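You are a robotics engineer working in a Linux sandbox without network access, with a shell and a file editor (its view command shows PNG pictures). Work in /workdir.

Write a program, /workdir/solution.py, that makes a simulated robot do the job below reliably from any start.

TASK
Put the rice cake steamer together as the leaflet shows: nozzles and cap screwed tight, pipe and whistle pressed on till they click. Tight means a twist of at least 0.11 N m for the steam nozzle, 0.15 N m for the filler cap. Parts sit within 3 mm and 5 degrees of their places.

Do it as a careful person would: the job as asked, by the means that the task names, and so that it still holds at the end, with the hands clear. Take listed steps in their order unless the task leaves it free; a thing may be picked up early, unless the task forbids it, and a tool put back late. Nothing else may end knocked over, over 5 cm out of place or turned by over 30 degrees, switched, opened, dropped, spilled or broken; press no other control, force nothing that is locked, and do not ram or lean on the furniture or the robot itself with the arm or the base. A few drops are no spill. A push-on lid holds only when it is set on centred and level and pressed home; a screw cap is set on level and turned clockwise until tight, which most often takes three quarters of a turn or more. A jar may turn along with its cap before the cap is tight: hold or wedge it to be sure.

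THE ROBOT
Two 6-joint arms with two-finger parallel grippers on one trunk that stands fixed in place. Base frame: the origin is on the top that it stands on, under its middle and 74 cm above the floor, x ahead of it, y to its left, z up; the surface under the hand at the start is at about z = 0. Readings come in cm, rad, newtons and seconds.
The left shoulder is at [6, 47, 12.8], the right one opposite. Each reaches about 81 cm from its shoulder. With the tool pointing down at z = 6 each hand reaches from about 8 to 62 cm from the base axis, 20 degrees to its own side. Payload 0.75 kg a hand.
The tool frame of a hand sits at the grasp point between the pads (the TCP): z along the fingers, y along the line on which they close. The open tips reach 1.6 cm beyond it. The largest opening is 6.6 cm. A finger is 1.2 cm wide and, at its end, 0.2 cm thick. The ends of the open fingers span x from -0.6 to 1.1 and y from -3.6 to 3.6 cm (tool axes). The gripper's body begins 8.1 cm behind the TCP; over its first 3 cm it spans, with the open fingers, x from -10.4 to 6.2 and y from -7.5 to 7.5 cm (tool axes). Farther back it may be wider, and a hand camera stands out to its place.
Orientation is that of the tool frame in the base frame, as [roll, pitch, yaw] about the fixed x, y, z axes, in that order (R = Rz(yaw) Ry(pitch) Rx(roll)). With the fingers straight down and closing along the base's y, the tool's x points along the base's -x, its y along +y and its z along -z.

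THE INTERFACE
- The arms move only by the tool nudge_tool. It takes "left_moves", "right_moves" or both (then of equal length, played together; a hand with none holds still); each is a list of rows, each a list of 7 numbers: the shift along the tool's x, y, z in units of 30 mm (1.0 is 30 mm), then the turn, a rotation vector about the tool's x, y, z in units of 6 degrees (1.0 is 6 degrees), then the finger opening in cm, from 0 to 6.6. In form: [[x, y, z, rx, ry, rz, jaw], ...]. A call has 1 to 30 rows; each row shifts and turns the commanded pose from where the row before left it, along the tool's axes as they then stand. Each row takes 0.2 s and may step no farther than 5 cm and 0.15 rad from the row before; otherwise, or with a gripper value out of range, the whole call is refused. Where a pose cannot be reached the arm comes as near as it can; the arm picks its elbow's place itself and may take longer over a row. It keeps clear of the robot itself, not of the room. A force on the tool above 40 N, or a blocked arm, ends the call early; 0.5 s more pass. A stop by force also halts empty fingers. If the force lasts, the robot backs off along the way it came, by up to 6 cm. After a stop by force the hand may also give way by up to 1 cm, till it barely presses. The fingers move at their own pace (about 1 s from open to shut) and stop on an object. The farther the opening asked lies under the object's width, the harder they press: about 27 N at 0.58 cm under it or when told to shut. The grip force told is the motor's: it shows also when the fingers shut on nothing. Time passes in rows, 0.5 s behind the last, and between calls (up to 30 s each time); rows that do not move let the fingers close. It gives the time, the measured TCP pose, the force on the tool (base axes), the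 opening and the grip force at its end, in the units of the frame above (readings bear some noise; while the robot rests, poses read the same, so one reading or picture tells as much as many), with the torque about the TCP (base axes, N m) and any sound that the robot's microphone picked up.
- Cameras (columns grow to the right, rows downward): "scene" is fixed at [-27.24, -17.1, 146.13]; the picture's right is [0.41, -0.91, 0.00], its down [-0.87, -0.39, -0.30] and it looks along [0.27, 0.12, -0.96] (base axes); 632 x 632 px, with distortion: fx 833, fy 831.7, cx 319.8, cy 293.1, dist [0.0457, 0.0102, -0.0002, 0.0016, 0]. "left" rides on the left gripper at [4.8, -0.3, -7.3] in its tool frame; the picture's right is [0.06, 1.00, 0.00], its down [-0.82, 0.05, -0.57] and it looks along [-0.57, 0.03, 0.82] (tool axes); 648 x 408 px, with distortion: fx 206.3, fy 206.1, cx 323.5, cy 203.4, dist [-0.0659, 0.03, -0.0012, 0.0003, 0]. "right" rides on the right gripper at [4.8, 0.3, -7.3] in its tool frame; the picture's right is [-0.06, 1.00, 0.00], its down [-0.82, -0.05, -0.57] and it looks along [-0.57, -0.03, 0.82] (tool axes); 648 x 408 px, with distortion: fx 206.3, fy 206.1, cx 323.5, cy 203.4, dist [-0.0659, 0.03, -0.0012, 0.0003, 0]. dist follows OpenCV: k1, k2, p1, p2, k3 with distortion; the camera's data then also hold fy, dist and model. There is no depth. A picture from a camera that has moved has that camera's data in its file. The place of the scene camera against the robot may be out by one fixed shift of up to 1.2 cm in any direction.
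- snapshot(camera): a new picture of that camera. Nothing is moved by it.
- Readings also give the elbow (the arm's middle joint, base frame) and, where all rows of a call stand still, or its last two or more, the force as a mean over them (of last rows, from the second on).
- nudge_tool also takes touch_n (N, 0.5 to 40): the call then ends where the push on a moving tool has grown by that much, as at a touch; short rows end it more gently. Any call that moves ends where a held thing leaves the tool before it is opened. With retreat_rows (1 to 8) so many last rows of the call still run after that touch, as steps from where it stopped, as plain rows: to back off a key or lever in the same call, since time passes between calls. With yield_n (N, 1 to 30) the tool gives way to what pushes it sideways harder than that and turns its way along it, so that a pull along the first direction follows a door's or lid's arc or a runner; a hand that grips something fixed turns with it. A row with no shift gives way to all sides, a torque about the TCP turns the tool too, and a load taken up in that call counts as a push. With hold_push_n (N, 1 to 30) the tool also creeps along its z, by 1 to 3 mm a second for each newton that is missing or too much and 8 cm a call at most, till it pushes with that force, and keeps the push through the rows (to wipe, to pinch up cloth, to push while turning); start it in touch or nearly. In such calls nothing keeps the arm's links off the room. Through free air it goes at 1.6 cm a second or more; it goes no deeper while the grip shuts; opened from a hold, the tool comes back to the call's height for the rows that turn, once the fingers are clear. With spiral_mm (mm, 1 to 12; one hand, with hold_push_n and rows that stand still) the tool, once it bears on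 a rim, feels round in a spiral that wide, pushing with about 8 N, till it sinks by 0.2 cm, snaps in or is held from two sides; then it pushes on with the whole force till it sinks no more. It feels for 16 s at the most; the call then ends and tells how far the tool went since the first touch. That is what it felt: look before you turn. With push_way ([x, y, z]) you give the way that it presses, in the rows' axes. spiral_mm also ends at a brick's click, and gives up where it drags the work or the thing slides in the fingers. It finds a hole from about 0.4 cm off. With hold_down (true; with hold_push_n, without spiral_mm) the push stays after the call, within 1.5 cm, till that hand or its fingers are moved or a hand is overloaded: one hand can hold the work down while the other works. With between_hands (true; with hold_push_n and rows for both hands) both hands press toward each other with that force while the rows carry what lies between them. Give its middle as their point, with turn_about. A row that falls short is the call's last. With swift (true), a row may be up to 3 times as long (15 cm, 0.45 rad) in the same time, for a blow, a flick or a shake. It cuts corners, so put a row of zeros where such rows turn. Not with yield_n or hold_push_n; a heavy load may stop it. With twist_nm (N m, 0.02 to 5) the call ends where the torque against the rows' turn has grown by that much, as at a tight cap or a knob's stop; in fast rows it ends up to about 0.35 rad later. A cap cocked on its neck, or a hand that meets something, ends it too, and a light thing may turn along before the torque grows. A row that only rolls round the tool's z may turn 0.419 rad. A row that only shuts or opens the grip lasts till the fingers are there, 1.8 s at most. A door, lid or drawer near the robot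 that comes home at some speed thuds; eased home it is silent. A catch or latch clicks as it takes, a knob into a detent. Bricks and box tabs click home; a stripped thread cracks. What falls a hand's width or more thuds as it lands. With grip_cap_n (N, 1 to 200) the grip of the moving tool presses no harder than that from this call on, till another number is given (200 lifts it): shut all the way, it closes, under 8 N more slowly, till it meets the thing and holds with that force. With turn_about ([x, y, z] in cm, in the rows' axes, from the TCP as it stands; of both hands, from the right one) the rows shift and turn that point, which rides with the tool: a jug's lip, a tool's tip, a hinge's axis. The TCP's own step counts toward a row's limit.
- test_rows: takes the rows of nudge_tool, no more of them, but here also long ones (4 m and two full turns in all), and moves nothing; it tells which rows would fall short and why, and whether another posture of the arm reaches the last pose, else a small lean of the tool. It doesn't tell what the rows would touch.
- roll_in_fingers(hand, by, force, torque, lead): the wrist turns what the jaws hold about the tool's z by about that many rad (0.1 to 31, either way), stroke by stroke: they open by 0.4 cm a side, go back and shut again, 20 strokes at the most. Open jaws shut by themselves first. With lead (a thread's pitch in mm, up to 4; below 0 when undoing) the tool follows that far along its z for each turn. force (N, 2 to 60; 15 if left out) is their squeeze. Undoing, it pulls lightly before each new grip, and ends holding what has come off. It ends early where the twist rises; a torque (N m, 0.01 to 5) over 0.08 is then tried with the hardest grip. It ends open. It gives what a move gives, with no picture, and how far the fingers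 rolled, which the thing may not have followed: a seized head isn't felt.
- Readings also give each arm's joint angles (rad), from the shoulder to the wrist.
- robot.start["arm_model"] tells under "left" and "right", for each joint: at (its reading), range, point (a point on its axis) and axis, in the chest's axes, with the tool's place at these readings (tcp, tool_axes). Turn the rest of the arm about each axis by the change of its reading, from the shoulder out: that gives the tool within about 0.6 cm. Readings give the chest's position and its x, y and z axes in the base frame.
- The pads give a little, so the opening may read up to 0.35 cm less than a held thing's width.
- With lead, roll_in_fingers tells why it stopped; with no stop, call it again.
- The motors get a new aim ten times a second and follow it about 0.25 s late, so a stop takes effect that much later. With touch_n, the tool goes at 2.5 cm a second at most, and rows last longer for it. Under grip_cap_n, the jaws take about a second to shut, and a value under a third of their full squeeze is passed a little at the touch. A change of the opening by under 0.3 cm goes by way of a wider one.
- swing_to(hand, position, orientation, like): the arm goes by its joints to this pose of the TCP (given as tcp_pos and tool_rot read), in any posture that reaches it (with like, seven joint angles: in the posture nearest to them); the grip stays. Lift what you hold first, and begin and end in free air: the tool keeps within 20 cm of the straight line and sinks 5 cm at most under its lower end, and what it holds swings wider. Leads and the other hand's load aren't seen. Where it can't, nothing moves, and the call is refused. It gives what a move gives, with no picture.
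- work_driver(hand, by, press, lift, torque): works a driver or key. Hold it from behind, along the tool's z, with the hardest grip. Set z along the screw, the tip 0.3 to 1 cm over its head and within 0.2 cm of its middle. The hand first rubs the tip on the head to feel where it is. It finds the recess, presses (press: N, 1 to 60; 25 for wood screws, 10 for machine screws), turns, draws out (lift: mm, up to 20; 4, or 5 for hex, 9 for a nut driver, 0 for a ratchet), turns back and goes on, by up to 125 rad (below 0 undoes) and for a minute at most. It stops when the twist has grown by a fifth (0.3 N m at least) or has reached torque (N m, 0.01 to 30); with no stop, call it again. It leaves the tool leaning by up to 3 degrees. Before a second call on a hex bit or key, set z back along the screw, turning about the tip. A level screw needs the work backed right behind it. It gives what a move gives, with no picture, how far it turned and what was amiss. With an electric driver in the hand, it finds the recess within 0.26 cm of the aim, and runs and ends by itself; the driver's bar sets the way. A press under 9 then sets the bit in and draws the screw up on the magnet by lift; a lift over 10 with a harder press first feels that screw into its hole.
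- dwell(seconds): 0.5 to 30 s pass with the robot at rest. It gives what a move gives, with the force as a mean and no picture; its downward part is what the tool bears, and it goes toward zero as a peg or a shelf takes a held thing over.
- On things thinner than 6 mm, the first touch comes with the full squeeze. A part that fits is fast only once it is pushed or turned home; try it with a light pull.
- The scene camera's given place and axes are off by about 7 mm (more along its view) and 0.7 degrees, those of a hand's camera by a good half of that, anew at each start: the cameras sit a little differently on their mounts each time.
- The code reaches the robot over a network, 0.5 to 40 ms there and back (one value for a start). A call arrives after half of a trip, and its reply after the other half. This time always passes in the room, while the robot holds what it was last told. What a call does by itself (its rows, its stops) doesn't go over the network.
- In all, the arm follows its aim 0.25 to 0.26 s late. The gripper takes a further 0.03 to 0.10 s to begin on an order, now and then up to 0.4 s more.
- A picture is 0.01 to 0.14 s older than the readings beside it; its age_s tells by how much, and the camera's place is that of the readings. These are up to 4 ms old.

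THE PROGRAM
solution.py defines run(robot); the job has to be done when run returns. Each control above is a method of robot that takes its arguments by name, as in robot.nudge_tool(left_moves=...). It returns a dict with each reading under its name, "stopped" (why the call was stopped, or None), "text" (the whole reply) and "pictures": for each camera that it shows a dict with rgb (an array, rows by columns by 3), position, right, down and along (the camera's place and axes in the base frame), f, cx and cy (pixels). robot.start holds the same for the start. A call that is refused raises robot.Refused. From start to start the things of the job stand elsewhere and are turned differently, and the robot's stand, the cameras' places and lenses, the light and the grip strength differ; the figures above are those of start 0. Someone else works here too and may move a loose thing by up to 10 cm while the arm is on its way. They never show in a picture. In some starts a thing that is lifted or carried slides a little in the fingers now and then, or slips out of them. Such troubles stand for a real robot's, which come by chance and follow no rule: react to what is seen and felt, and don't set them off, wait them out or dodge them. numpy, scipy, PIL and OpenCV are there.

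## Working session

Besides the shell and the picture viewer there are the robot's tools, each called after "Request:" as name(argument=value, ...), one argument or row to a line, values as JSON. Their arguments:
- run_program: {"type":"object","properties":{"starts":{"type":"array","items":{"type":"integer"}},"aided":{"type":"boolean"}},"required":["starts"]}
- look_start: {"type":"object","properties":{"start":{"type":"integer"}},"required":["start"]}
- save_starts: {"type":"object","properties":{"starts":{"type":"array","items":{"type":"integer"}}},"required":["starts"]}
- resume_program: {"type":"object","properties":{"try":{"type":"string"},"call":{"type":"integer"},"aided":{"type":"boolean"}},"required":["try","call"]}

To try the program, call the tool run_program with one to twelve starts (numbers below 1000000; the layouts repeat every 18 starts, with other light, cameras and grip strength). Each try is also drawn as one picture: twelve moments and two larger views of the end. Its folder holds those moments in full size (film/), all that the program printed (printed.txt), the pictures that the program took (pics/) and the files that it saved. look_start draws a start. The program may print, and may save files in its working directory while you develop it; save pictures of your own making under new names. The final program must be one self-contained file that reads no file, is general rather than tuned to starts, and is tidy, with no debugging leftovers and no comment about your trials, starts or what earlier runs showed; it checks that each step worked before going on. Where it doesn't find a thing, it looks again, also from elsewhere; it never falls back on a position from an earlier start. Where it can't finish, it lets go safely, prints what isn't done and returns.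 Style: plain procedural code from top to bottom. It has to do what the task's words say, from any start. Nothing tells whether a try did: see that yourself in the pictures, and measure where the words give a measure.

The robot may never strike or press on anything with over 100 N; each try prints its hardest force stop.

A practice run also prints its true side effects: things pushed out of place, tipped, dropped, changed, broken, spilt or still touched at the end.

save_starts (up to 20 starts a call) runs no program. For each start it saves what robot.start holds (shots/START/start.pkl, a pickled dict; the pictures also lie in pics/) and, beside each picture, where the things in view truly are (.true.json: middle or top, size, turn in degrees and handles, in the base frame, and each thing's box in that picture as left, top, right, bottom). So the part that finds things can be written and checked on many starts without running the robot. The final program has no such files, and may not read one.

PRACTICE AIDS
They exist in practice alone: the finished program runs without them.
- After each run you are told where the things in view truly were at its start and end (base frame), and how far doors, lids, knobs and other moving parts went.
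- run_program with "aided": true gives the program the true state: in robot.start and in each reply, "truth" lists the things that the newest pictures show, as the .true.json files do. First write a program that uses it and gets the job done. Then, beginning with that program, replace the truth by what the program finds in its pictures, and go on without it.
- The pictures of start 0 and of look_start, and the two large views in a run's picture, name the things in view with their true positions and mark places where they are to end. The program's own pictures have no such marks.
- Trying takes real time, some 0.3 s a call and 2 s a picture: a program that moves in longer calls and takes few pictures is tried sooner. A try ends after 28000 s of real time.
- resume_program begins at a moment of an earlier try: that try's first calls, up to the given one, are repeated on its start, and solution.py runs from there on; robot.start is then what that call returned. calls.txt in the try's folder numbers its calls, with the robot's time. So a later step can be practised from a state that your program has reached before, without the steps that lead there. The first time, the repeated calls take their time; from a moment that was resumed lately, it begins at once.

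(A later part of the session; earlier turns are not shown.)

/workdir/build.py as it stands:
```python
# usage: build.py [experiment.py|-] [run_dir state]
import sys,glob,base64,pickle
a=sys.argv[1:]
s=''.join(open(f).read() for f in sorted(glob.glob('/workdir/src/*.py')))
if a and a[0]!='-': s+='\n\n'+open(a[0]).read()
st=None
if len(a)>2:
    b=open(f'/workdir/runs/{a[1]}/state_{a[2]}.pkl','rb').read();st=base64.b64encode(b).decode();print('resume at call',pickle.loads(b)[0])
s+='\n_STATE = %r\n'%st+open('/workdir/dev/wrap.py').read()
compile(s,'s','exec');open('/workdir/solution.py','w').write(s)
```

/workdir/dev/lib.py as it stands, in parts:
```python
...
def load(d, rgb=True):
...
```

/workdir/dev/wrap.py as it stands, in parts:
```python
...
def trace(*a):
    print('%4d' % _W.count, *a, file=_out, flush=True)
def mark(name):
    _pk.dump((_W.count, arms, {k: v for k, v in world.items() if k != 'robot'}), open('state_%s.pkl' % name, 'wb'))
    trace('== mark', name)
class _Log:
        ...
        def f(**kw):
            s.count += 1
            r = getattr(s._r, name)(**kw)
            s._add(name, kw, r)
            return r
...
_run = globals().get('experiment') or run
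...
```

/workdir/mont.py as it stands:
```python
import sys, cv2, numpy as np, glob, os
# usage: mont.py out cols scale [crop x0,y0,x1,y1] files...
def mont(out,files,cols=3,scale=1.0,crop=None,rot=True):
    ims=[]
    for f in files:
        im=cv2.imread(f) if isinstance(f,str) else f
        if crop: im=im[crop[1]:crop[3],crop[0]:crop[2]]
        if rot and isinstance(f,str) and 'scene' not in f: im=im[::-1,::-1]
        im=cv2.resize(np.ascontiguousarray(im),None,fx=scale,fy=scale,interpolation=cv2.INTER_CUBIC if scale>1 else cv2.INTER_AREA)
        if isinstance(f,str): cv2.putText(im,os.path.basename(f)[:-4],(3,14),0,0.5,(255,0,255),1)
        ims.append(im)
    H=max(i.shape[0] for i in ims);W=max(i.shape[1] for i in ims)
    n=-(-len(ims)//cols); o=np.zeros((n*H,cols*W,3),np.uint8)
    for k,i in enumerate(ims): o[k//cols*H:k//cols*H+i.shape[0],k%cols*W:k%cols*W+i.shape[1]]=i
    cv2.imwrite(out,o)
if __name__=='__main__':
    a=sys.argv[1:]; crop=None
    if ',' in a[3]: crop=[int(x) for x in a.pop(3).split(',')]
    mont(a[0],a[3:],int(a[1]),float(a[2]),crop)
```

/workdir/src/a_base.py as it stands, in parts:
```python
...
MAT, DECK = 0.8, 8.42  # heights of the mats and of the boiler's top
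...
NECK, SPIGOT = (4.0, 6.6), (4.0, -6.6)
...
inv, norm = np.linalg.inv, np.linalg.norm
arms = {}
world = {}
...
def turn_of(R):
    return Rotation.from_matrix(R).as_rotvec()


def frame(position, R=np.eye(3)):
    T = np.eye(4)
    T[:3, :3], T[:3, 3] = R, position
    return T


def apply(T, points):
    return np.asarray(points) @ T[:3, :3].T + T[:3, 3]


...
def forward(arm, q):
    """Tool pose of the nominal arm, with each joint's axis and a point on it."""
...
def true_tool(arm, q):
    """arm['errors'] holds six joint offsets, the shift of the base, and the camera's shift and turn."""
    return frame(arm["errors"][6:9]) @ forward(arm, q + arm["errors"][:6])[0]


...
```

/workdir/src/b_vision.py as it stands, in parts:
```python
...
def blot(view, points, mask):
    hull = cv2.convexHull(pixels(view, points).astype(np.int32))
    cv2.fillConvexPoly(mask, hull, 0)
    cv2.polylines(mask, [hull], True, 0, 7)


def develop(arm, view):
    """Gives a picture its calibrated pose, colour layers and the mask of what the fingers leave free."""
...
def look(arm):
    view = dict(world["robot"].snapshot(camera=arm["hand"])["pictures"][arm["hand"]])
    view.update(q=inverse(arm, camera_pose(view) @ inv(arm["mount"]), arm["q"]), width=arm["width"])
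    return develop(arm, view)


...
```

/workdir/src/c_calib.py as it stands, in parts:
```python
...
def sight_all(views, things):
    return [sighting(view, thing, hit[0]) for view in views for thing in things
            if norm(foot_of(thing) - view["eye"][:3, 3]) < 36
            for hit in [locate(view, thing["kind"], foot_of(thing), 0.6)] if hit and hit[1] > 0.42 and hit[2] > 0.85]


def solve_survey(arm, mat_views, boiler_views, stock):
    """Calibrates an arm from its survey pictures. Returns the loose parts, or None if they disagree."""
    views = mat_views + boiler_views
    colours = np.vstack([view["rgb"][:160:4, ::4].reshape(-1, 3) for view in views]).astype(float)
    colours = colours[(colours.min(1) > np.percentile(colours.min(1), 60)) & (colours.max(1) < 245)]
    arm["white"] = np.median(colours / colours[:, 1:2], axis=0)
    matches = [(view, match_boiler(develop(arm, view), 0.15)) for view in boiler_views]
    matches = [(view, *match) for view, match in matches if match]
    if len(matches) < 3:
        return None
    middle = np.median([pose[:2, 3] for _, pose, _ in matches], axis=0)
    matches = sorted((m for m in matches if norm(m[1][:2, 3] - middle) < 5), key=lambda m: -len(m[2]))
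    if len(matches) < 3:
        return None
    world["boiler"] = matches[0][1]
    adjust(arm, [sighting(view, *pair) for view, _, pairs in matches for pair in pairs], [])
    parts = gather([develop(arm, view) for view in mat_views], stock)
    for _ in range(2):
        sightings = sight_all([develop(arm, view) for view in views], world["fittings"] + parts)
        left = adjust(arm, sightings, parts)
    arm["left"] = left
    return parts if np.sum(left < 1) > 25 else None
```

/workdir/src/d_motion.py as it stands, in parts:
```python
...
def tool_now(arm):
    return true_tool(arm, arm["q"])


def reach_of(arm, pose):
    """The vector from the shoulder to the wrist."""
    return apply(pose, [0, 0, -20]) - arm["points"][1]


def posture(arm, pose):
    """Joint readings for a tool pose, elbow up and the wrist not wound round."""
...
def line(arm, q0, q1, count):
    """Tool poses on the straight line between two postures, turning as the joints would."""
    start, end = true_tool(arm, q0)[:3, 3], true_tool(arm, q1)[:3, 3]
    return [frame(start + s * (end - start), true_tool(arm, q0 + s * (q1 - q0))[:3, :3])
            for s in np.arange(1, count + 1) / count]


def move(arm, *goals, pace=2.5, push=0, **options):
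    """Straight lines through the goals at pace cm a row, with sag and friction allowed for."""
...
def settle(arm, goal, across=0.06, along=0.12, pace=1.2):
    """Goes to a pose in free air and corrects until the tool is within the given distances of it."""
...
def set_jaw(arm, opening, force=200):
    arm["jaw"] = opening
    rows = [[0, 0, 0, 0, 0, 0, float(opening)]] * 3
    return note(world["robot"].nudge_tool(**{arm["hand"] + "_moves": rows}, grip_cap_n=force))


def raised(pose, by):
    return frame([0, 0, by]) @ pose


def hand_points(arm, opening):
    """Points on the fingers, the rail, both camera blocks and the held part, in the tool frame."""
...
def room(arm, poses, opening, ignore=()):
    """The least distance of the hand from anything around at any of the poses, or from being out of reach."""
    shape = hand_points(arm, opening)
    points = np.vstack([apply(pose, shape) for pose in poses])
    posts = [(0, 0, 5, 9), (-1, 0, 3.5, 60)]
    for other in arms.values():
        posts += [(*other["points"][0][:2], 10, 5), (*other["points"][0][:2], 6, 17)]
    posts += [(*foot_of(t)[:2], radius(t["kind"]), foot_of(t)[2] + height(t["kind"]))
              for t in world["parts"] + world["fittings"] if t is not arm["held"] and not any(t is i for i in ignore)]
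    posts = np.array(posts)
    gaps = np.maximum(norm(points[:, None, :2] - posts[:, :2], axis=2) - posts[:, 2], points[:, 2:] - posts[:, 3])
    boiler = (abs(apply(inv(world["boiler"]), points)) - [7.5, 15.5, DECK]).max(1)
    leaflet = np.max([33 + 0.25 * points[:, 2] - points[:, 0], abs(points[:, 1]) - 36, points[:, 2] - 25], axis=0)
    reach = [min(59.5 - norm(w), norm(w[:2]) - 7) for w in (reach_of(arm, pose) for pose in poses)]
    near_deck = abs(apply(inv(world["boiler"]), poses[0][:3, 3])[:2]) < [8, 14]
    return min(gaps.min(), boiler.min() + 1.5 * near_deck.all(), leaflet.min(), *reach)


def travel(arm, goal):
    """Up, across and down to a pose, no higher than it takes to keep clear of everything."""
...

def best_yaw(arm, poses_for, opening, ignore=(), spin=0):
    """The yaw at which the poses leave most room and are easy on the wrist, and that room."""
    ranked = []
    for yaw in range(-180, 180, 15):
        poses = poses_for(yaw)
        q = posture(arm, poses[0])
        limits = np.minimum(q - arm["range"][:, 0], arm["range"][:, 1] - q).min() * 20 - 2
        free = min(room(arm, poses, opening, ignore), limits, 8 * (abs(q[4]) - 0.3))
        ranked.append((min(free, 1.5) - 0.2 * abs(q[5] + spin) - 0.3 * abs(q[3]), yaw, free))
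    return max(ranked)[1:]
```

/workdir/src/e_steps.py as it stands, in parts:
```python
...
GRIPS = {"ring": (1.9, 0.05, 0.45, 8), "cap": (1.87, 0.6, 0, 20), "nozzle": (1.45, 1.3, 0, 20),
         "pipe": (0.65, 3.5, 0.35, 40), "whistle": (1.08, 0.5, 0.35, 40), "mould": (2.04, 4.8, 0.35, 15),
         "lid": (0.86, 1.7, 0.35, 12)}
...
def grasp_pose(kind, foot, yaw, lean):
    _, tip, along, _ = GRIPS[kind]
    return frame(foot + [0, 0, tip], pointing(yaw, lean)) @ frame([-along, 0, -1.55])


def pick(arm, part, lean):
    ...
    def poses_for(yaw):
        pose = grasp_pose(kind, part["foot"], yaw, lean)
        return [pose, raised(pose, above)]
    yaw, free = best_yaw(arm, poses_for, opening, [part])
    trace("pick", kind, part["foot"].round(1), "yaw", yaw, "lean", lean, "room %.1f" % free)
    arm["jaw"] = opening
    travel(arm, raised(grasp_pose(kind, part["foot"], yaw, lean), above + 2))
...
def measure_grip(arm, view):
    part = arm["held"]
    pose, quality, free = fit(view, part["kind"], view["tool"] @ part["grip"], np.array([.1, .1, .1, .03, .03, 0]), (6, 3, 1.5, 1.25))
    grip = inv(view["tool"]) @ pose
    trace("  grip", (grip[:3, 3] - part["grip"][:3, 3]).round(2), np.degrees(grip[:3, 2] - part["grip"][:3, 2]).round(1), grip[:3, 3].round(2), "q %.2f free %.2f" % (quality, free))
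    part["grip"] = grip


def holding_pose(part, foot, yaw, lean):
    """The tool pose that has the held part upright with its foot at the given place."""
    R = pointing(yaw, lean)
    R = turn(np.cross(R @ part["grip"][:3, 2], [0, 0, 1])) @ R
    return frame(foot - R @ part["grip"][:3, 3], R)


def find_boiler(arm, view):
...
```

Request:
run_program(
  starts=[3],
)

```text
start 3: the program crashed; ended at 101 s after 56 calls; force stops 0; side effects: none; picture: runs/009_start3/film.png
truly, at the start (base frame, cm): boiler middle [16.7, 2.5, 5.1], turned -84.0 degrees; bamboo mould middle [26.2, 34.8, 4.3], turned 89.0 degrees; mould lid middle [26.1, 26.8, 2.4], turned 89.0 degrees; bamboo mould middle [18.8, 34.9, 4.3], turned 89.0 degrees; mould lid middle [18.7, 26.9, 2.4], turned 89.0 degrees; bamboo mould middle [11.4, 35.0, 4.3], turned 89.0 degrees; mould lid middle [11.3, 27.0, 2.4], turned 89.0 degrees; bamboo mould middle [4.8, 33.0, 4.3], turned 73.0 degrees; mould lid middle [3.9, 27.2, 2.4], turned 89.0 degrees; sealing ring middle [3.7, -28.5, 1.9], turned 90.0 degrees; steam nozzle middle [25.9, -20.5, 2.1], turned 90.0 degrees; steam nozzle middle [18.5, -20.5, 2.1], turned 90.0 degrees; steam nozzle middle [11.1, -20.5, 2.1], turned 90.0 degrees; steam nozzle middle [3.7, -20.5, 2.1], turned 90.0 degrees; filler cap middle [11.1, -28.5, 1.8], turned 90.0 degrees; whistle pipe middle [25.9, -28.5, 4.1], turned 90.0 degrees
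truly, at the end (base frame, cm): boiler middle [16.7, 2.5, 5.1], turned -84.0 degrees; bamboo mould middle [26.2, 34.8, 4.3], turned 89.0 degrees; mould lid middle [26.1, 26.8, 2.4], turned 89.0 degrees; bamboo mould middle [18.8, 34.9, 4.3], turned 89.0 degrees; mould lid middle [18.7, 26.9, 2.4], turned 89.0 degrees; bamboo mould middle [11.4, 35.0, 4.3], turned 89.0 degrees; mould lid middle [11.3, 27.0, 2.4], turned 89.0 degrees; bamboo mould middle [4.8, 33.0, 4.3], turned 73.0 degrees; mould lid middle [3.9, 27.2, 2.4], turned 89.0 degrees; sealing ring middle [3.7, -28.5, 1.9], turned 90.0 degrees; steam nozzle middle [25.9, -20.5, 2.1], turned 90.0 degrees; steam nozzle middle [18.5, -20.5, 2.1], turned 90.0 degrees; steam nozzle middle [11.1, -20.5, 2.1], turned 90.0 degrees; steam nozzle middle [3.7, -20.5, 2.1], turned 90.0 degrees; filler cap middle [11.1, -28.5, 1.8], turned 90.0 degrees; whistle pipe middle [25.9, -28.5, 4.1], turned 90.0 degrees
Traceback (most recent call last):
  File "solution.py", line 774, in run
    _run(_W)
    ~~~~^^^^
  File "solution.py", line 736, in experiment
    pick(arm,ring,25)
    ~~~~^^^^^^^^^^^^^
  File "solution.py", line 690, in pick
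    settle(arm, raised(grasp_pose(kind, part["foot"], yaw, lean), lift), *((0.15, 0.3) if lift else ()))
    ~~~~~~^^^^^^^^^^^^^^^^^^^^^^^^^^^^^^^^^^^^^^^^^^^^^^^^^^^^^^^^^^^^^^^^^^^^^^^^^^^^^^^^^^^^^^^^^^^^^^
  File "solution.py", line 546, in settle
    raise Trouble("the hand was stopped on its way")
<run_path>.Trouble: the hand was stopped on its way
```

```bash
cd /workdir; cat runs/009_start3/trace.txt; tail -3 runs/009_start3/calls.txt | cut -c1-200; python3 mont.py v/m.png 2 1.2 $(ls runs/009_start3/pics/*_right.png | tail -4)
```

```text
  26 survey [0.2  0.38] 57 [('lid', array([19.1, 27.2,  0.8])), ('lid', array([26.5, 27.2,  0.8])), ('mould', array([26.5, 35.2,  0.8])), ('mould', array([19.1, 35.2,  0.8])), ('lid', array([11.7, 27.3,  0.8])), ('mould', array([ 5.2, 33.1,  0.8])), ('lid', array([ 4.3, 27.3,  0.8])), ('mould', array([-10848.3,   1474.1,      0.8]))]
  26 travel [24. 36. 26.] room 5.5 0 0
  49 survey [0.19 0.33] 61 [('ring', array([  2.9, -28.7,   1.6])), ('whistle', array([ 17.6, -28.7,   0.8])), ('nozzle', array([ 10.2, -20.7,   0.8])), ('nozzle', array([ 25. , -20.7,   0.8])), ('nozzle', array([ 17.6, -20.7,   0.8])), ('nozzle', array([  2.9, -20.7,   0.8])), ('cap', array([ 10.3, -28.7,   0.8])), ('pipe', array([ 25.2, -28.8,   0.8]))]
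  49 travel [ 24. -36.  26.] room 5.0 0 0
  50 == mark cal
  50 pick ring [  2.9 -28.7   1.6] yaw 120 lean 25 room 1.7
  50 travel [  3.  -28.9   8.7] room 2.5 0 0
  52   seen (array([ 0.11, -0.1 ,  0.  ]), array([0.67, 1.  , 1.  ]))
  53   settle [0.7 0.4 1.4] 0.2 [-0.08  0.26  0.22  0.56 -0.25 -0.29]
  54   seen (array([ 0.02, -0.03,  0.  ]), array([0.55, 1.  , 0.77]))
  55 STOPPED out of reach
54 99.6 s snapshot
55 100.6 s nudge_tool
56 101.3 s swing_to
```

View /workdir/v/m.png

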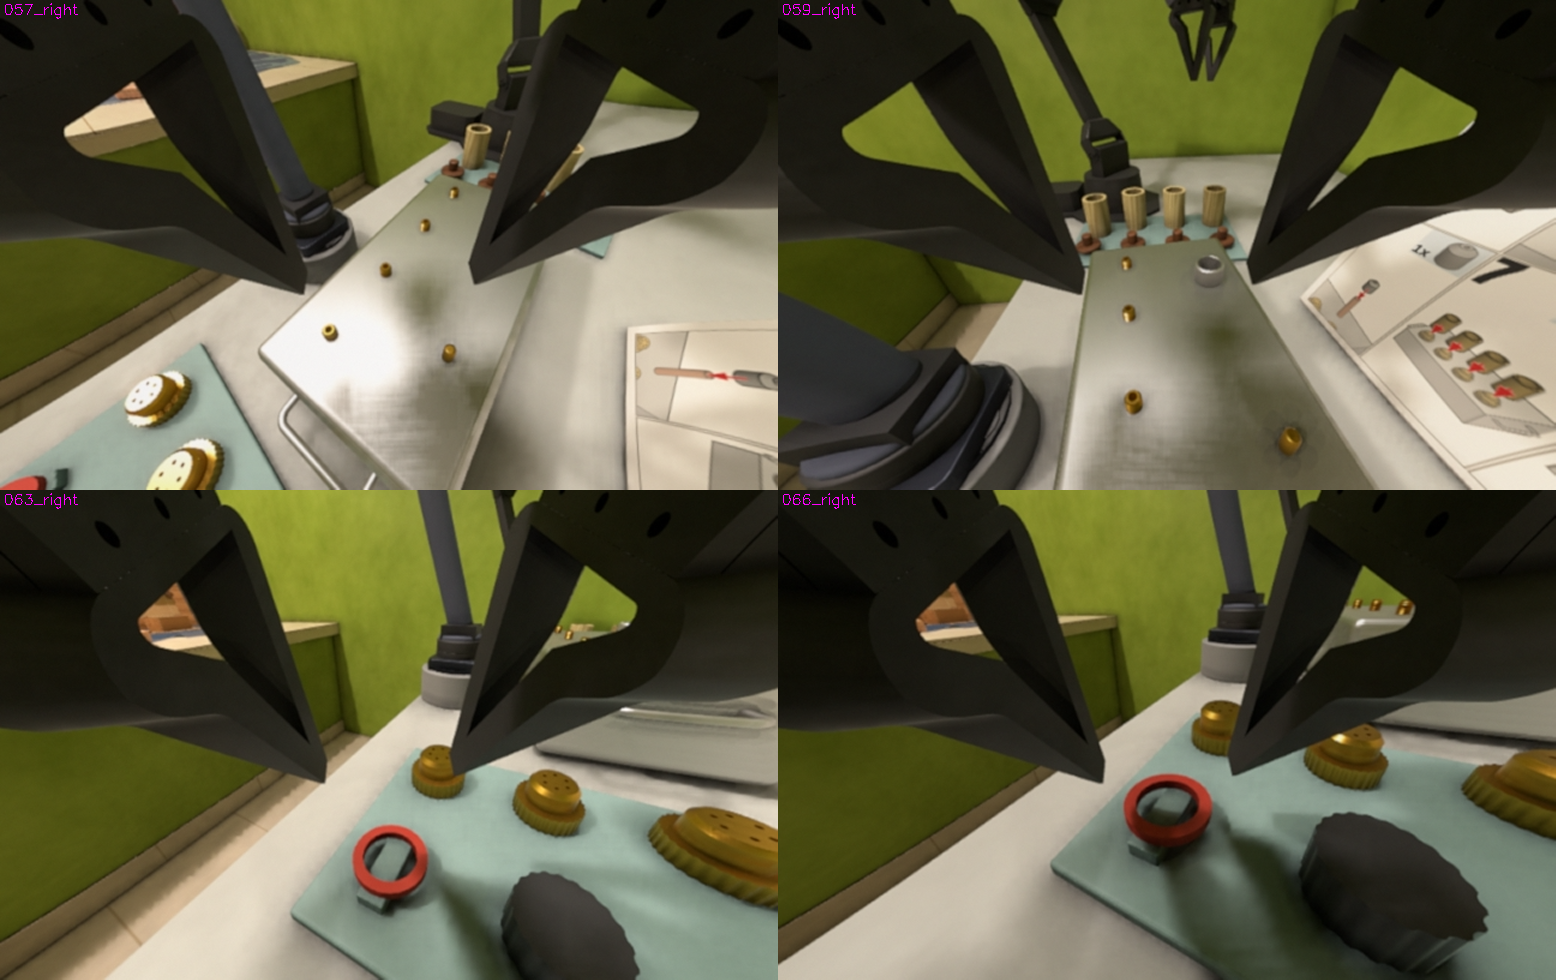

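```bash
cd /workdir; python3 - <<'E'
from dev.lib import *
log,sh=load('009_start3',False)
print([l for l in log[55]['r']['text'].split('\n') if 'reach' in l or 'right_joint' in l or 'right_tcp' in l])
E
```

```text
['right_tcp_pos: [3.55, -28.17, 4.45]', 'right_joint angles: [1.436, -0.635, 0.0, 2.857, 0.473, 0.576, -1.011]', "right hand out of reach, approached as far as the arm can: row 2 (row 2: the arm would meet the robot's body; short by 1.0 cm and 0.0 rad)"]
```

```bash
cd /workdir; cat > dev/x2.py <<'E'
def rows_to(arm,poses):
    rows=[];T=arm['aim']
    for P in poses:
        D=inv(T)@P;rows.append([*(D[:3,3]/3).tolist(),*(np.degrees(turn_of(D[:3,:3]))/6).tolist(),5.0]);T=P
    return rows
def experiment(robot):
    shown=0
    for h,kind,foot,leans in (('right','ring',[3.7,-28.5,1.6],(0,25)),('right','ring',[5,-34,1.6],(0,25)),('left','mould',[5,33.5,.8],(0,25)),('left','mould',[12,35.5,.8],(25,)),('left','lid',[4,27,.8],(25,)),('left','lid',[20,27,.8],(25,)),('right','nozzle',[10.6,-1,8.4],(0,))):
        arm=arms[h]
        for lean in leans:
            s=''
            for yaw in range(-180,180,20):
                P=grasp_pose(kind,np.array(foot),yaw,lean);q=posture(arm,P)
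                if (q!=np.clip(q,*arm['range'].T)).any() or norm(true_tool(arm,q)-P)>.1: s+=' %d:L'%yaw;continue
                path=line(arm,arm['q'],posture(arm,raised(P,6)),3)+[P]
                r=robot.test_rows(**{h+'_moves':rows_to(arm,path)})
                if shown<2 and ('short' in r['text'])==shown: trace(list(r),r['text'][:700]);shown+=1
                s+=' %d:%s%.0f'%(yaw,'X' if 'body' in r['text'] else 'x' if 'short by' in r['text'] else 'o',norm(reach_of(arm,P)[:2]))
            trace(h,kind,foot,lean,s)
E
python3 build.py dev/x2.py 009_start3 cal
```

```text
resume at call 50
```

Request:
resume_program(
  try="009_start3",
  call=50,
)

```text
start 3: the program ran to its end; ended at 98 s after 173 calls; force stops 0; side effects: none; picture: runs/010_start3/film.png
truly, at the start (base frame, cm): boiler middle [16.7, 2.5, 5.1], turned -84.0 degrees; bamboo mould middle [26.2, 34.8, 4.3], turned 89.0 degrees; mould lid middle [26.1, 26.8, 2.4], turned 89.0 degrees; bamboo mould middle [18.8, 34.9, 4.3], turned 89.0 degrees; mould lid middle [18.7, 26.9, 2.4], turned 89.0 degrees; bamboo mould middle [11.4, 35.0, 4.3], turned 89.0 degrees; mould lid middle [11.3, 27.0, 2.4], turned 89.0 degrees; bamboo mould middle [4.8, 33.0, 4.3], turned 73.0 degrees; mould lid middle [3.9, 27.2, 2.4], turned 89.0 degrees; sealing ring middle [3.7, -28.5, 1.9], turned 90.0 degrees; steam nozzle middle [25.9, -20.5, 2.1], turned 90.0 degrees; steam nozzle middle [18.5, -20.5, 2.1], turned 90.0 degrees; steam nozzle middle [11.1, -20.5, 2.1], turned 90.0 degrees; steam nozzle middle [3.7, -20.5, 2.1], turned 90.0 degrees; filler cap middle [11.1, -28.5, 1.8], turned 90.0 degrees; whistle pipe middle [25.9, -28.5, 4.1], turned 90.0 degrees
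truly, at the end (base frame, cm): boiler middle [16.7, 2.5, 5.1], turned -84.0 degrees; bamboo mould middle [26.2, 34.8, 4.3], turned 89.0 degrees; mould lid middle [26.1, 26.8, 2.4], turned 89.0 degrees; bamboo mould middle [18.8, 34.9, 4.3], turned 89.0 degrees; mould lid middle [18.7, 26.9, 2.4], turned 89.0 degrees; bamboo mould middle [11.4, 35.0, 4.3], turned 89.0 degrees; mould lid middle [11.3, 27.0, 2.4], turned 89.0 degrees; bamboo mould middle [4.8, 33.0, 4.3], turned 73.0 degrees; mould lid middle [3.9, 27.2, 2.4], turned 89.0 degrees; sealing ring middle [3.7, -28.5, 1.9], turned 90.0 degrees; steam nozzle middle [25.9, -20.5, 2.1], turned 90.0 degrees; steam nozzle middle [18.5, -20.5, 2.1], turned 90.0 degrees; steam nozzle middle [11.1, -20.5, 2.1], turned 90.0 degrees; steam nozzle middle [3.7, -20.5, 2.1], turned 90.0 degrees; filler cap middle [11.1, -28.5, 1.8], turned 90.0 degrees; whistle pipe middle [25.9, -28.5, 4.1], turned 90.0 degrees
```

```bash
cd /workdir; ls runs; cat runs/010*/trace.txt; sed -n '49,53p' runs/010*/calls.txt
```

```text
002_start0
003_start0
003_start1
003_start5
004_start0
005_start0
006_start0
006_start10
006_start7
007_start11
007_start13
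007_start15
007_start2
007_start3
007_start4
007_start6
007_start8
008_start3
009_start3
010_start3
  51 ['stopped', 'text', 'every row is in reach', 'pictures'] every row is in reach
  67 right ring [3.7, -28.5, 1.6] 0  -180:o19 -160:o19 -140:o18 -120:o18 -100:o18 -80:L -60:o18 -40:o18 -20:o18 0:o19 20:o19 40:o19 60:o19 80:o19 100:o19 120:o19 140:o19 160:o19
  78 ['stopped', 'text', 'right hand would fall short', 'pictures'] right hand would fall short: row 4 (row 4: the arm would meet the robot's body; short by 2.6 cm and 0.0 rad; no clear posture reaches the last pose from here; it does with the tool turned by [-0.175, -0.157, -0.105] rad about the base axes)
  84 right ring [3.7, -28.5, 1.6] 25  -180:o20 -160:o22 -140:o24 -120:o26 -100:o27 -80:L -60:o27 -40:o26 -20:o24 0:o22 20:o19 40:X16 60:o13 80:X11 100:X10 120:X11 140:X14 160:o17
 102 right ring [5, -34, 1.6] 0  -180:X13 -160:X13 -140:X13 -120:X13 -100:X13 -80:X13 -60:X13 -40:X13 -20:X13 0:X13 20:X13 40:X13 60:X13 80:o13 100:X13 120:X13 140:X13 160:X13
 119 right ring [5, -34, 1.6] 25  -180:X15 -160:X18 -140:X19 -120:o21 -100:o22 -80:L -60:X21 -40:X20 -20:X18 0:X16 20:X14 40:X11 60:X8 80:X5 100:X4 120:X6 140:X9 160:X12
 137 left mould [5, 33.5, 0.8] 0  -180:X14 -160:X14 -140:X14 -120:X14 -100:o14 -80:o14 -60:o14 -40:X14 -20:X14 0:X14 20:X13 40:X13 60:X13 80:o13 100:o13 120:X13 140:X13 160:X13
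 154 left mould [5, 33.5, 0.8] 25  -180:X16 -160:X13 -140:X10 -120:X7 -100:X5 -80:o5 -60:X8 -40:X11 -20:X14 0:X17 20:X19 40:X21 60:o22 80:x22 100:L 120:o21 140:X20 160:X18
 171 left mould [12, 35.5, 0.8] 25  -180:X19 -160:X17 -140:X14 -120:X11 -100:X8 -80:X5 -60:X4 -40:X6 -20:X9 0:X12 20:X15 40:X17 60:X19 80:o21 100:o22 120:L 140:X21 160:X20
 188 left lid [4, 27, 0.8] 25  -180:o21 -160:o18 -140:o15 -120:o13 -100:o11 -80:o12 -60:o14 -40:o17 -20:o20 0:o23 20:o25 40:o27 60:o28 80:L 100:o29 120:o28 140:o26 160:o24
 206 left lid [20, 27, 0.8] 25  -180:o30 -160:o28 -140:o25 -120:o22 -100:o19 -80:o17 -60:o16 -40:o16 -20:o18 0:o21 20:o24 40:o27 60:o29 80:o31 100:o33 120:x33 140:o33 160:o32
 223 right nozzle [10.6, -1, 8.4] 0  -180:o46 -160:o46 -140:o46 -120:o46 -100:L -80:o46 -60:o46 -40:o46 -20:o46 0:o46 20:o46 40:o46 60:o46 80:o46 100:o46 120:o46 140:o46 160:o46
49 78.7 s snapshot
50 93.8 s nudge_tool
51 93.8 s test_rows
52 93.9 s test_rows
53 93.9 s test_rows
```

```bash
cd /workdir; python3 - <<'E'
s=open('src/d_motion.py').read()
i=s.index('def best_yaw')
s=s[:i]+'''def allowed(arm, poses):
    """Whether the robot itself can take the hand through the poses."""
    path = line(arm, arm["q"], posture(arm, raised(poses[0], 4)), 3)[:2] + list(poses)
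    aims = [arm["aim"]] + [forward(arm, posture(arm, pose))[0] for pose in path]
    steps = [inv(a) @ b for a, b in zip(aims, aims[1:])]
    rows = [[*(D[:3, 3] / 3).tolist(), *(np.degrees(turn_of(D[:3, :3])) / 6).tolist(), float(arm["jaw"])] for D in steps]
    text = world["robot"].test_rows(**{arm["hand"] + "_moves": rows})["text"]
    return not any("row %d" % k in text for k in range(3, len(rows) + 1))


def best_yaw(arm, poses_for, opening, ignore=()):
    """The yaw at which the poses leave most room and are easy on the wrist, or None if none will do."""
    ranked = []
    for yaw in range(-180, 180, 10):
        poses = poses_for(yaw)
        q = posture(arm, poses[0])
        free = room(arm, poses, opening, ignore)
        if free > -0.3 and abs(q[5]) < 2.85 and abs(q[4]) > 0.35 and q[2] < 3.0:
            ranked.append((min(free, 1.5) - 0.2 * abs(q[5]) - 0.3 * abs(q[3]), yaw, free))
    for _, yaw, free in sorted(ranked, reverse=True):
        if allowed(arm, poses_for(yaw)):
            trace("  yaw", yaw, "room %.1f" % free)
            return yaw
    return None
'''
s=s.replace('(*other["points"][0][:2], 10, 5), (*other["points"][0][:2], 6, 17)','(*other["points"][0][:2], 10, 3), (*other["points"][0][:2], 5.5, 15)')
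open('src/d_motion.py','w').write(s)
s=open('src/e_steps.py').read()
s=s.replace('''        return [pose, raised(pose, above)]
    yaw, free = best_yaw(arm, poses_for, opening, [part])
    trace("pick", kind, part["foot"].round(1), "yaw", yaw, "lean", lean, "room %.1f" % free)
''','''        return [raised(pose, above), raised(pose, -0.4)]
    trace("pick", kind, part["foot"].round(1), "lean", lean)
    yaw = best_yaw(arm, poses_for, opening, [part])
''')
s+='''

def carry(arm, seat, lean, entry, spin=0):
    """Brings the held part to just above its seat, a place in the boiler's frame; entry is the height above
    the seat from which it is guided. Returns the yaw of the hand."""
    part = arm["held"]
    below = [f for f in world["fittings"] if norm(f["at"][:2] - seat[:2]) < 1]

    def pose_at(yaw, up):
        return holding_pose(part, apply(world["boiler"], seat) + [0, 0, up], yaw, lean)

    def viewing(yaw):
        return pose_at(yaw, entry + 3) @ frame([-2.5, 0, 0])

    def poses_for(yaw):
        return [pose_at(yaw, entry + 3), viewing(yaw)] + [pose_at(yaw - turned, 0) for turned in np.linspace(0, spin, 1 + spin // 30)]
    yaw = best_yaw(arm, poses_for, arm["width"] + 1, below)
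    travel(arm, viewing(yaw))
    view = look(arm)
    measure_grip(arm, view)
    blot(view, apply(view["tool"], hand_points(arm, 0)[-16:]), view["free"])
    find_boiler(arm, view)
    move(arm, pose_at(yaw, entry + 2), pace=1.5)
    settle(arm, pose_at(yaw, entry + 0.4))
    measure_grip(arm, look(arm))
    return yaw


def held_foot(arm):
    return apply(inv(world["boiler"]) @ tool_now(arm), arm["held"]["grip"][:3, 3])


def let_go(arm, up):
    part = arm["held"]
    set_jaw(arm, 2 * GRIPS[part["kind"]][0] + 1.2)
    arm["held"] = None
    move(arm, raised(tool_now(arm), up), pace=1.2)
'''
open('src/e_steps.py','w').write(s)
s=open('src/c_calib.py').read()
s=s.replace('''        sightings = sight_all([develop(arm, view) for view in views], world["fittings"] + parts)
''','''        sightings = sight_all([develop(arm, view) for view in views], world["fittings"] + parts)
        parts = [part for part in parts if any(thing is part for _, thing, _ in sightings)]
''')
open('src/c_calib.py','w').write(s)
E
cat > dev/x3.py <<'E'
def P(kind,k=0): return sorted([p for p in world['parts'] if p['kind']==kind],key=lambda p:-p['foot'][0])[k]
def state(arm,tag,r=None):
    s=''
    if r: s=' F %s T %s w %.2f'%(np.array(r[arm['hand']+'_contact_force']),np.array(r[arm['hand']+'_ft_torque']),arm['width'])+' '+' '.join(l for l in r['text'].split('\n') if not l.startswith(('left_','right_','clock','chest','left joints','right joints')))
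    trace(tag,held_foot(arm).round(2) if arm['held'] else '',s)
def seat(part,at):
    world['parts']=[p for p in world['parts'] if p is not part]
    world['fittings'].append(dict(kind=part['kind'],at=np.array(at)))
E
cat dev/x3.py - > dev/x.py <<'E'
def experiment(robot):
    arm=arms['right'];ring=P('ring')
    pick(arm,ring,25);mark('ring')
    at=np.r_[NECK,DECK]
    yaw=carry(arm,at,25,1.74);state(arm,'hover');mark('hover')
    for up in (1.2,.5,0):
        r=move(arm,holding_pose(ring,apply(world['boiler'],at)+[0,0,up],yaw,25),pace=.4);state(arm,up,r)
    measure_grip(arm,look(arm))
    let_go(arm,4);look(arm);seat(ring,at);mark('ringon')
E
python3 build.py dev/x.py 009_start3 cal
cat > tr.sh <<'E'
#!/bin/bash
# usage: tr.sh n_pics cam [crop] : shows last run's trace and montage
cd /workdir; d=runs/$(ls runs | tail -1); cat $d/trace.txt | cut -c1-260; tail -3 $d/printed.txt
python3 mont.py v/m.png ${4:-3} ${5:-1.6} ${3:-170,20,480,280} $(ls $d/pics/*.png | grep -E "$2" | sort -t/ -k4 -n | tail -$1)
E
chmod +x tr.sh
```

```text
resume at call 50
```

Request:
resume_program(
  try="009_start3",
  call=50,
)

```text
start 3: the program crashed; ended at 103 s after 14 calls; force stops 0; side effects: none; picture: runs/011_start3/film.png
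truly, at the start (base frame, cm): boiler middle [16.7, 2.5, 5.1], turned -84.0 degrees; bamboo mould middle [26.2, 34.8, 4.3], turned 89.0 degrees; mould lid middle [26.1, 26.8, 2.4], turned 89.0 degrees; bamboo mould middle [18.8, 34.9, 4.3], turned 89.0 degrees; mould lid middle [18.7, 26.9, 2.4], turned 89.0 degrees; bamboo mould middle [11.4, 35.0, 4.3], turned 89.0 degrees; mould lid middle [11.3, 27.0, 2.4], turned 89.0 degrees; bamboo mould middle [4.8, 33.0, 4.3], turned 73.0 degrees; mould lid middle [3.9, 27.2, 2.4], turned 89.0 degrees; sealing ring middle [3.7, -28.5, 1.9], turned 90.0 degrees; steam nozzle middle [25.9, -20.5, 2.1], turned 90.0 degrees; steam nozzle middle [18.5, -20.5, 2.1], turned 90.0 degrees; steam nozzle middle [11.1, -20.5, 2.1], turned 90.0 degrees; steam nozzle middle [3.7, -20.5, 2.1], turned 90.0 degrees; filler cap middle [11.1, -28.5, 1.8], turned 90.0 degrees; whistle pipe middle [25.9, -28.5, 4.1], turned 90.0 degrees
truly, at the end (base frame, cm): boiler middle [16.7, 2.5, 5.1], turned -84.0 degrees; bamboo mould middle [26.2, 34.8, 4.3], turned 89.0 degrees; mould lid middle [26.1, 26.8, 2.4], turned 89.0 degrees; bamboo mould middle [18.8, 34.9, 4.3], turned 89.0 degrees; mould lid middle [18.7, 26.9, 2.4], turned 89.0 degrees; bamboo mould middle [11.4, 35.0, 4.3], turned 89.0 degrees; mould lid middle [11.3, 27.0, 2.4], turned 89.0 degrees; bamboo mould middle [4.8, 33.0, 4.3], turned 73.0 degrees; mould lid middle [3.9, 27.2, 2.4], turned 89.0 degrees; sealing ring middle [3.7, -28.5, 1.9], turned 90.0 degrees; steam nozzle middle [25.9, -20.5, 2.1], turned 90.0 degrees; steam nozzle middle [18.5, -20.5, 2.1], turned 90.0 degrees; steam nozzle middle [11.1, -20.5, 2.1], turned 90.0 degrees; steam nozzle middle [3.7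, -20.5, 2.1], turned 90.0 degrees; filler cap middle [11.1, -28.5, 1.8], turned 90.0 degrees; whistle pipe middle [25.9, -28.5, 4.1], turned 90.0 degrees
Traceback (most recent call last):
  File "solution.py", line 833, in run
    _run(_W)
    ~~~~^^^^
  File "solution.py", line 790, in experiment
    pick(arm,ring,25);mark('ring')
    ~~~~^^^^^^^^^^^^^
  File "solution.py", line 705, in pick
    settle(arm, raised(grasp_pose(kind, part["foot"], yaw, lean), lift), *((0.15, 0.3) if lift else ()))
    ~~~~~~^^^^^^^^^^^^^^^^^^^^^^^^^^^^^^^^^^^^^^^^^^^^^^^^^^^^^^^^^^^^^^^^^^^^^^^^^^^^^^^^^^^^^^^^^^^^^^
  File "solution.py", line 547, in settle
    raise Trouble("the hand was stopped on its way")
<run_path>.Trouble: the hand was stopped on its way
```

```bash
cd /workdir; ./tr.sh 6 right
```

```text
  50 pick ring [  2.9 -28.7   1.6] lean 25
  56   yaw 70 room 2.6
  56 travel [  2.8 -28.9   8.7] room 3.6 0 0
  58   seen (array([0.02, 0.02, 0.  ]), array([0.71, 1.  , 0.92]))
  59   settle [-0.4  1.5  1.4] 0.1 [ 0.35 -0.06  0.36 -0.3  -0.02  0.39]
  60   settle [-0.4  1.3  1.5] 0.2 [ 0.06  0.08  0.26 -0.   -0.    0.17]
  61   seen (array([0.  , 0.06, 0.  ]), array([0.73, 1.  , 0.69]))
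  62   settle [-1.3  2.4  2.7] 0.9 [ 0.13  0.55  0.19  0.02  0.23 -0.61]
  63 STOPPED out of reach
  File "solution.py", line 547, in settle
    raise Trouble("the hand was stopped on its way")
<run_path>.Trouble: the hand was stopped on its way
```

View /workdir/v/m.png

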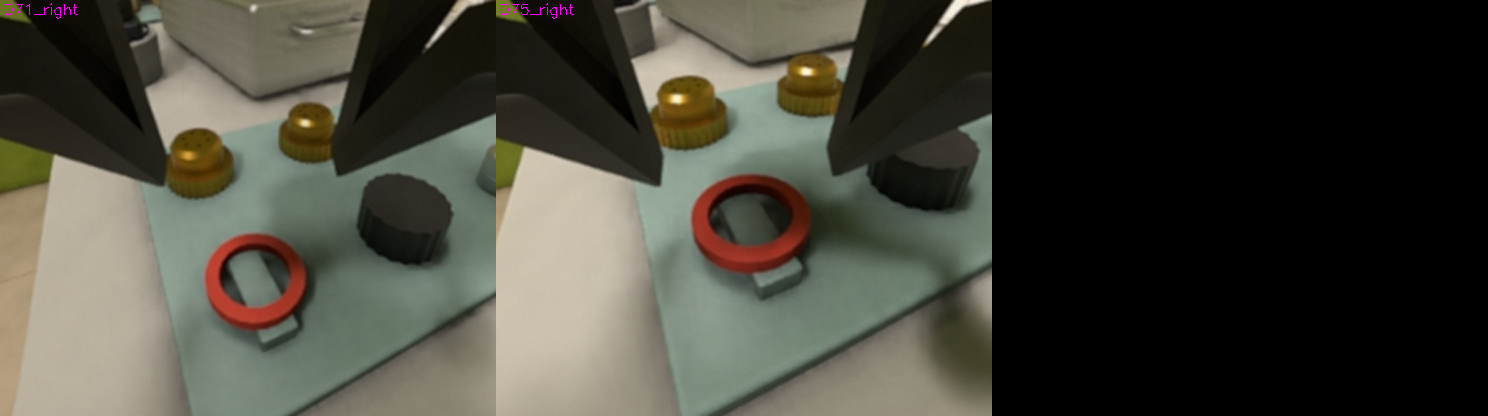

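```bash
cd /workdir; python3 - <<'E'
s=open('src/d_motion.py').read()
s=s.replace('''    path = line(arm, arm["q"], posture(arm, raised(poses[0], 4)), 3)[:2] + list(poses)
''','''    inward = -reach_of(arm, poses[-1]) * [1, 1, 0]
    spare = frame(0.8 * inward / norm(inward) - [0, 0, 0.8]) @ poses[-1]
    path = line(arm, arm["q"], posture(arm, raised(poses[0], 4)), 3)[:2] + list(poses) + [spare]
''')
s=s.replace('''            ranked.append((min(free, 1.5) - 0.2 * abs(q[5]) - 0.3 * abs(q[3]), yaw, free))''','''            cramped = max(0, 18 - norm(reach_of(arm, poses[0])[:2]))
            ranked.append((min(free, 1.5) - 0.2 * abs(q[5]) - 0.3 * abs(q[3]) - 0.1 * cramped, yaw, free))''')
open('src/d_motion.py','w').write(s)
s=open('src/e_steps.py').read()
s=s.replace('raised(pose, -0.4)]','pose]')
open('src/e_steps.py','w').write(s)
s=open('dev/wrap.py').read()
s=s.replace('''        _run(_W)
''','''        _run(_W)
    except Exception:
        import traceback
        trace('CRASH', traceback.format_exc()[-700:]); print('CRASH')
''')
open('dev/wrap.py','w').write(s)
E
python3 build.py dev/x.py 009_start3 cal
```

```text
resume at call 50
```

Request:
resume_program(
  try="009_start3",
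  call=50,
)

```text
start 3: the program ran to its end; ended at 115 s after 17 calls; force stops 0; side effects: none; picture: runs/012_start3/film.png
truly, at the start (base frame, cm): boiler middle [16.7, 2.5, 5.1], turned -84.0 degrees; bamboo mould middle [26.2, 34.8, 4.3], turned 89.0 degrees; mould lid middle [26.1, 26.8, 2.4], turned 89.0 degrees; bamboo mould middle [18.8, 34.9, 4.3], turned 89.0 degrees; mould lid middle [18.7, 26.9, 2.4], turned 89.0 degrees; bamboo mould middle [11.4, 35.0, 4.3], turned 89.0 degrees; mould lid middle [11.3, 27.0, 2.4], turned 89.0 degrees; bamboo mould middle [4.8, 33.0, 4.3], turned 73.0 degrees; mould lid middle [3.9, 27.2, 2.4], turned 89.0 degrees; sealing ring middle [3.7, -28.5, 1.9], turned 90.0 degrees; steam nozzle middle [25.9, -20.5, 2.1], turned 90.0 degrees; steam nozzle middle [18.5, -20.5, 2.1], turned 90.0 degrees; steam nozzle middle [11.1, -20.5, 2.1], turned 90.0 degrees; steam nozzle middle [3.7, -20.5, 2.1], turned 90.0 degrees; filler cap middle [11.1, -28.5, 1.8], turned 90.0 degrees; whistle pipe middle [25.9, -28.5, 4.1], turned 90.0 degrees
truly, at the end (base frame, cm): boiler middle [16.7, 2.5, 5.1], turned -84.0 degrees; bamboo mould middle [26.2, 34.8, 4.3], turned 89.0 degrees; mould lid middle [26.1, 26.8, 2.4], turned 89.0 degrees; bamboo mould middle [18.8, 34.9, 4.3], turned 89.0 degrees; mould lid middle [18.7, 26.9, 2.4], turned 89.0 degrees; bamboo mould middle [11.4, 35.0, 4.3], turned 89.0 degrees; mould lid middle [11.3, 27.0, 2.4], turned 89.0 degrees; bamboo mould middle [4.8, 33.0, 4.3], turned 73.0 degrees; mould lid middle [3.9, 27.2, 2.4], turned 89.0 degrees; sealing ring middle [3.7, -28.6, 1.9], turned 90.0 degrees; steam nozzle middle [18.5, -20.5, 2.1], turned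 90.0 degrees; steam nozzle middle [11.1, -20.6, 2.1], turned 90.0 degrees; steam nozzle middle [3.7, -20.6, 2.1], turned 90.0 degrees; filler cap middle [11.1, -28.6, 1.8], turned 90.0 degrees; mould board middle [15.0, 31.0, 0.4], turned -91.0 degrees; steamer leaflet middle [45.2, -6.0, 13.3], turned -83.0 degrees
CRASH
```

```bash
cd /workdir; ./tr.sh 6 right
```

```text
  50 pick ring [  2.9 -28.7   1.6] lean 25
  52   yaw -180 room 2.8
  52 travel [  3.1 -28.7   8.7] room 3.5 0 0
  55   seen (array([0.03, 0.01, 0.  ]), array([0.71, 1.  , 0.93]))
  56   settle [0.8 1.5 0.3] 0.1 [-0.   -0.33  0.39  0.18 -0.11  0.14]
  57   settle [0.6 1.4 0.4] 0.1 [ 0.   -0.28  0.33  0.04 -0.13  0.12]
  58   seen (array([-0.01,  0.  ,  0.  ]), array([0.73, 1.  , 0.87]))
  59   settle [0.1 0.  0.3] 0.1 [ 0.02  0.16 -0.05  0.    0.04  0.15]
  60   width 4.39
  61   grip [-0.01 -0.07  0.08] [-0.1  0.   0.1] [ 0.48 -0.04  1.72] q 0.78 free 0.98
  62 STOPPED stopped in row 3 (right hand): the held thing left the tool; the commanded pose is now the measured one
  64   grip [-0.01 -0.02 -0.01] [ 0.3 -0.4 -0.1] [ 0.48 -0.06  1.71] q 0.13 free 0.54
  64 == mark ring
  65   yaw 80 room 1.5
  65 travel [19.3 11.3 16. ] room 2.3 6 2
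  67   grip [-0.01  0.03  0.01] [-0.   0.8  0. ] [ 0.46 -0.03  1.72] q 0.30 free 0.53
  67 CRASH Traceback (most recent call last):
  File "solution.py", line 836, in run
    _run(_W)
    ~~~~^^^^
  File "solution.py", line 795, in experiment
    yaw=carry(arm,at,25,1.74);state(arm,'hover');mark('hover')
  File "solution.py", line 765, in carry
    find_boiler(arm, view)
    ~~~~~~~~~~~^^^^^^^^^^^
  File "solution.py", line 736, in find_boiler
    raise Trouble("the boiler is not in sight")
<run_path>.Trouble: the boiler is not in sight

CRASH
```

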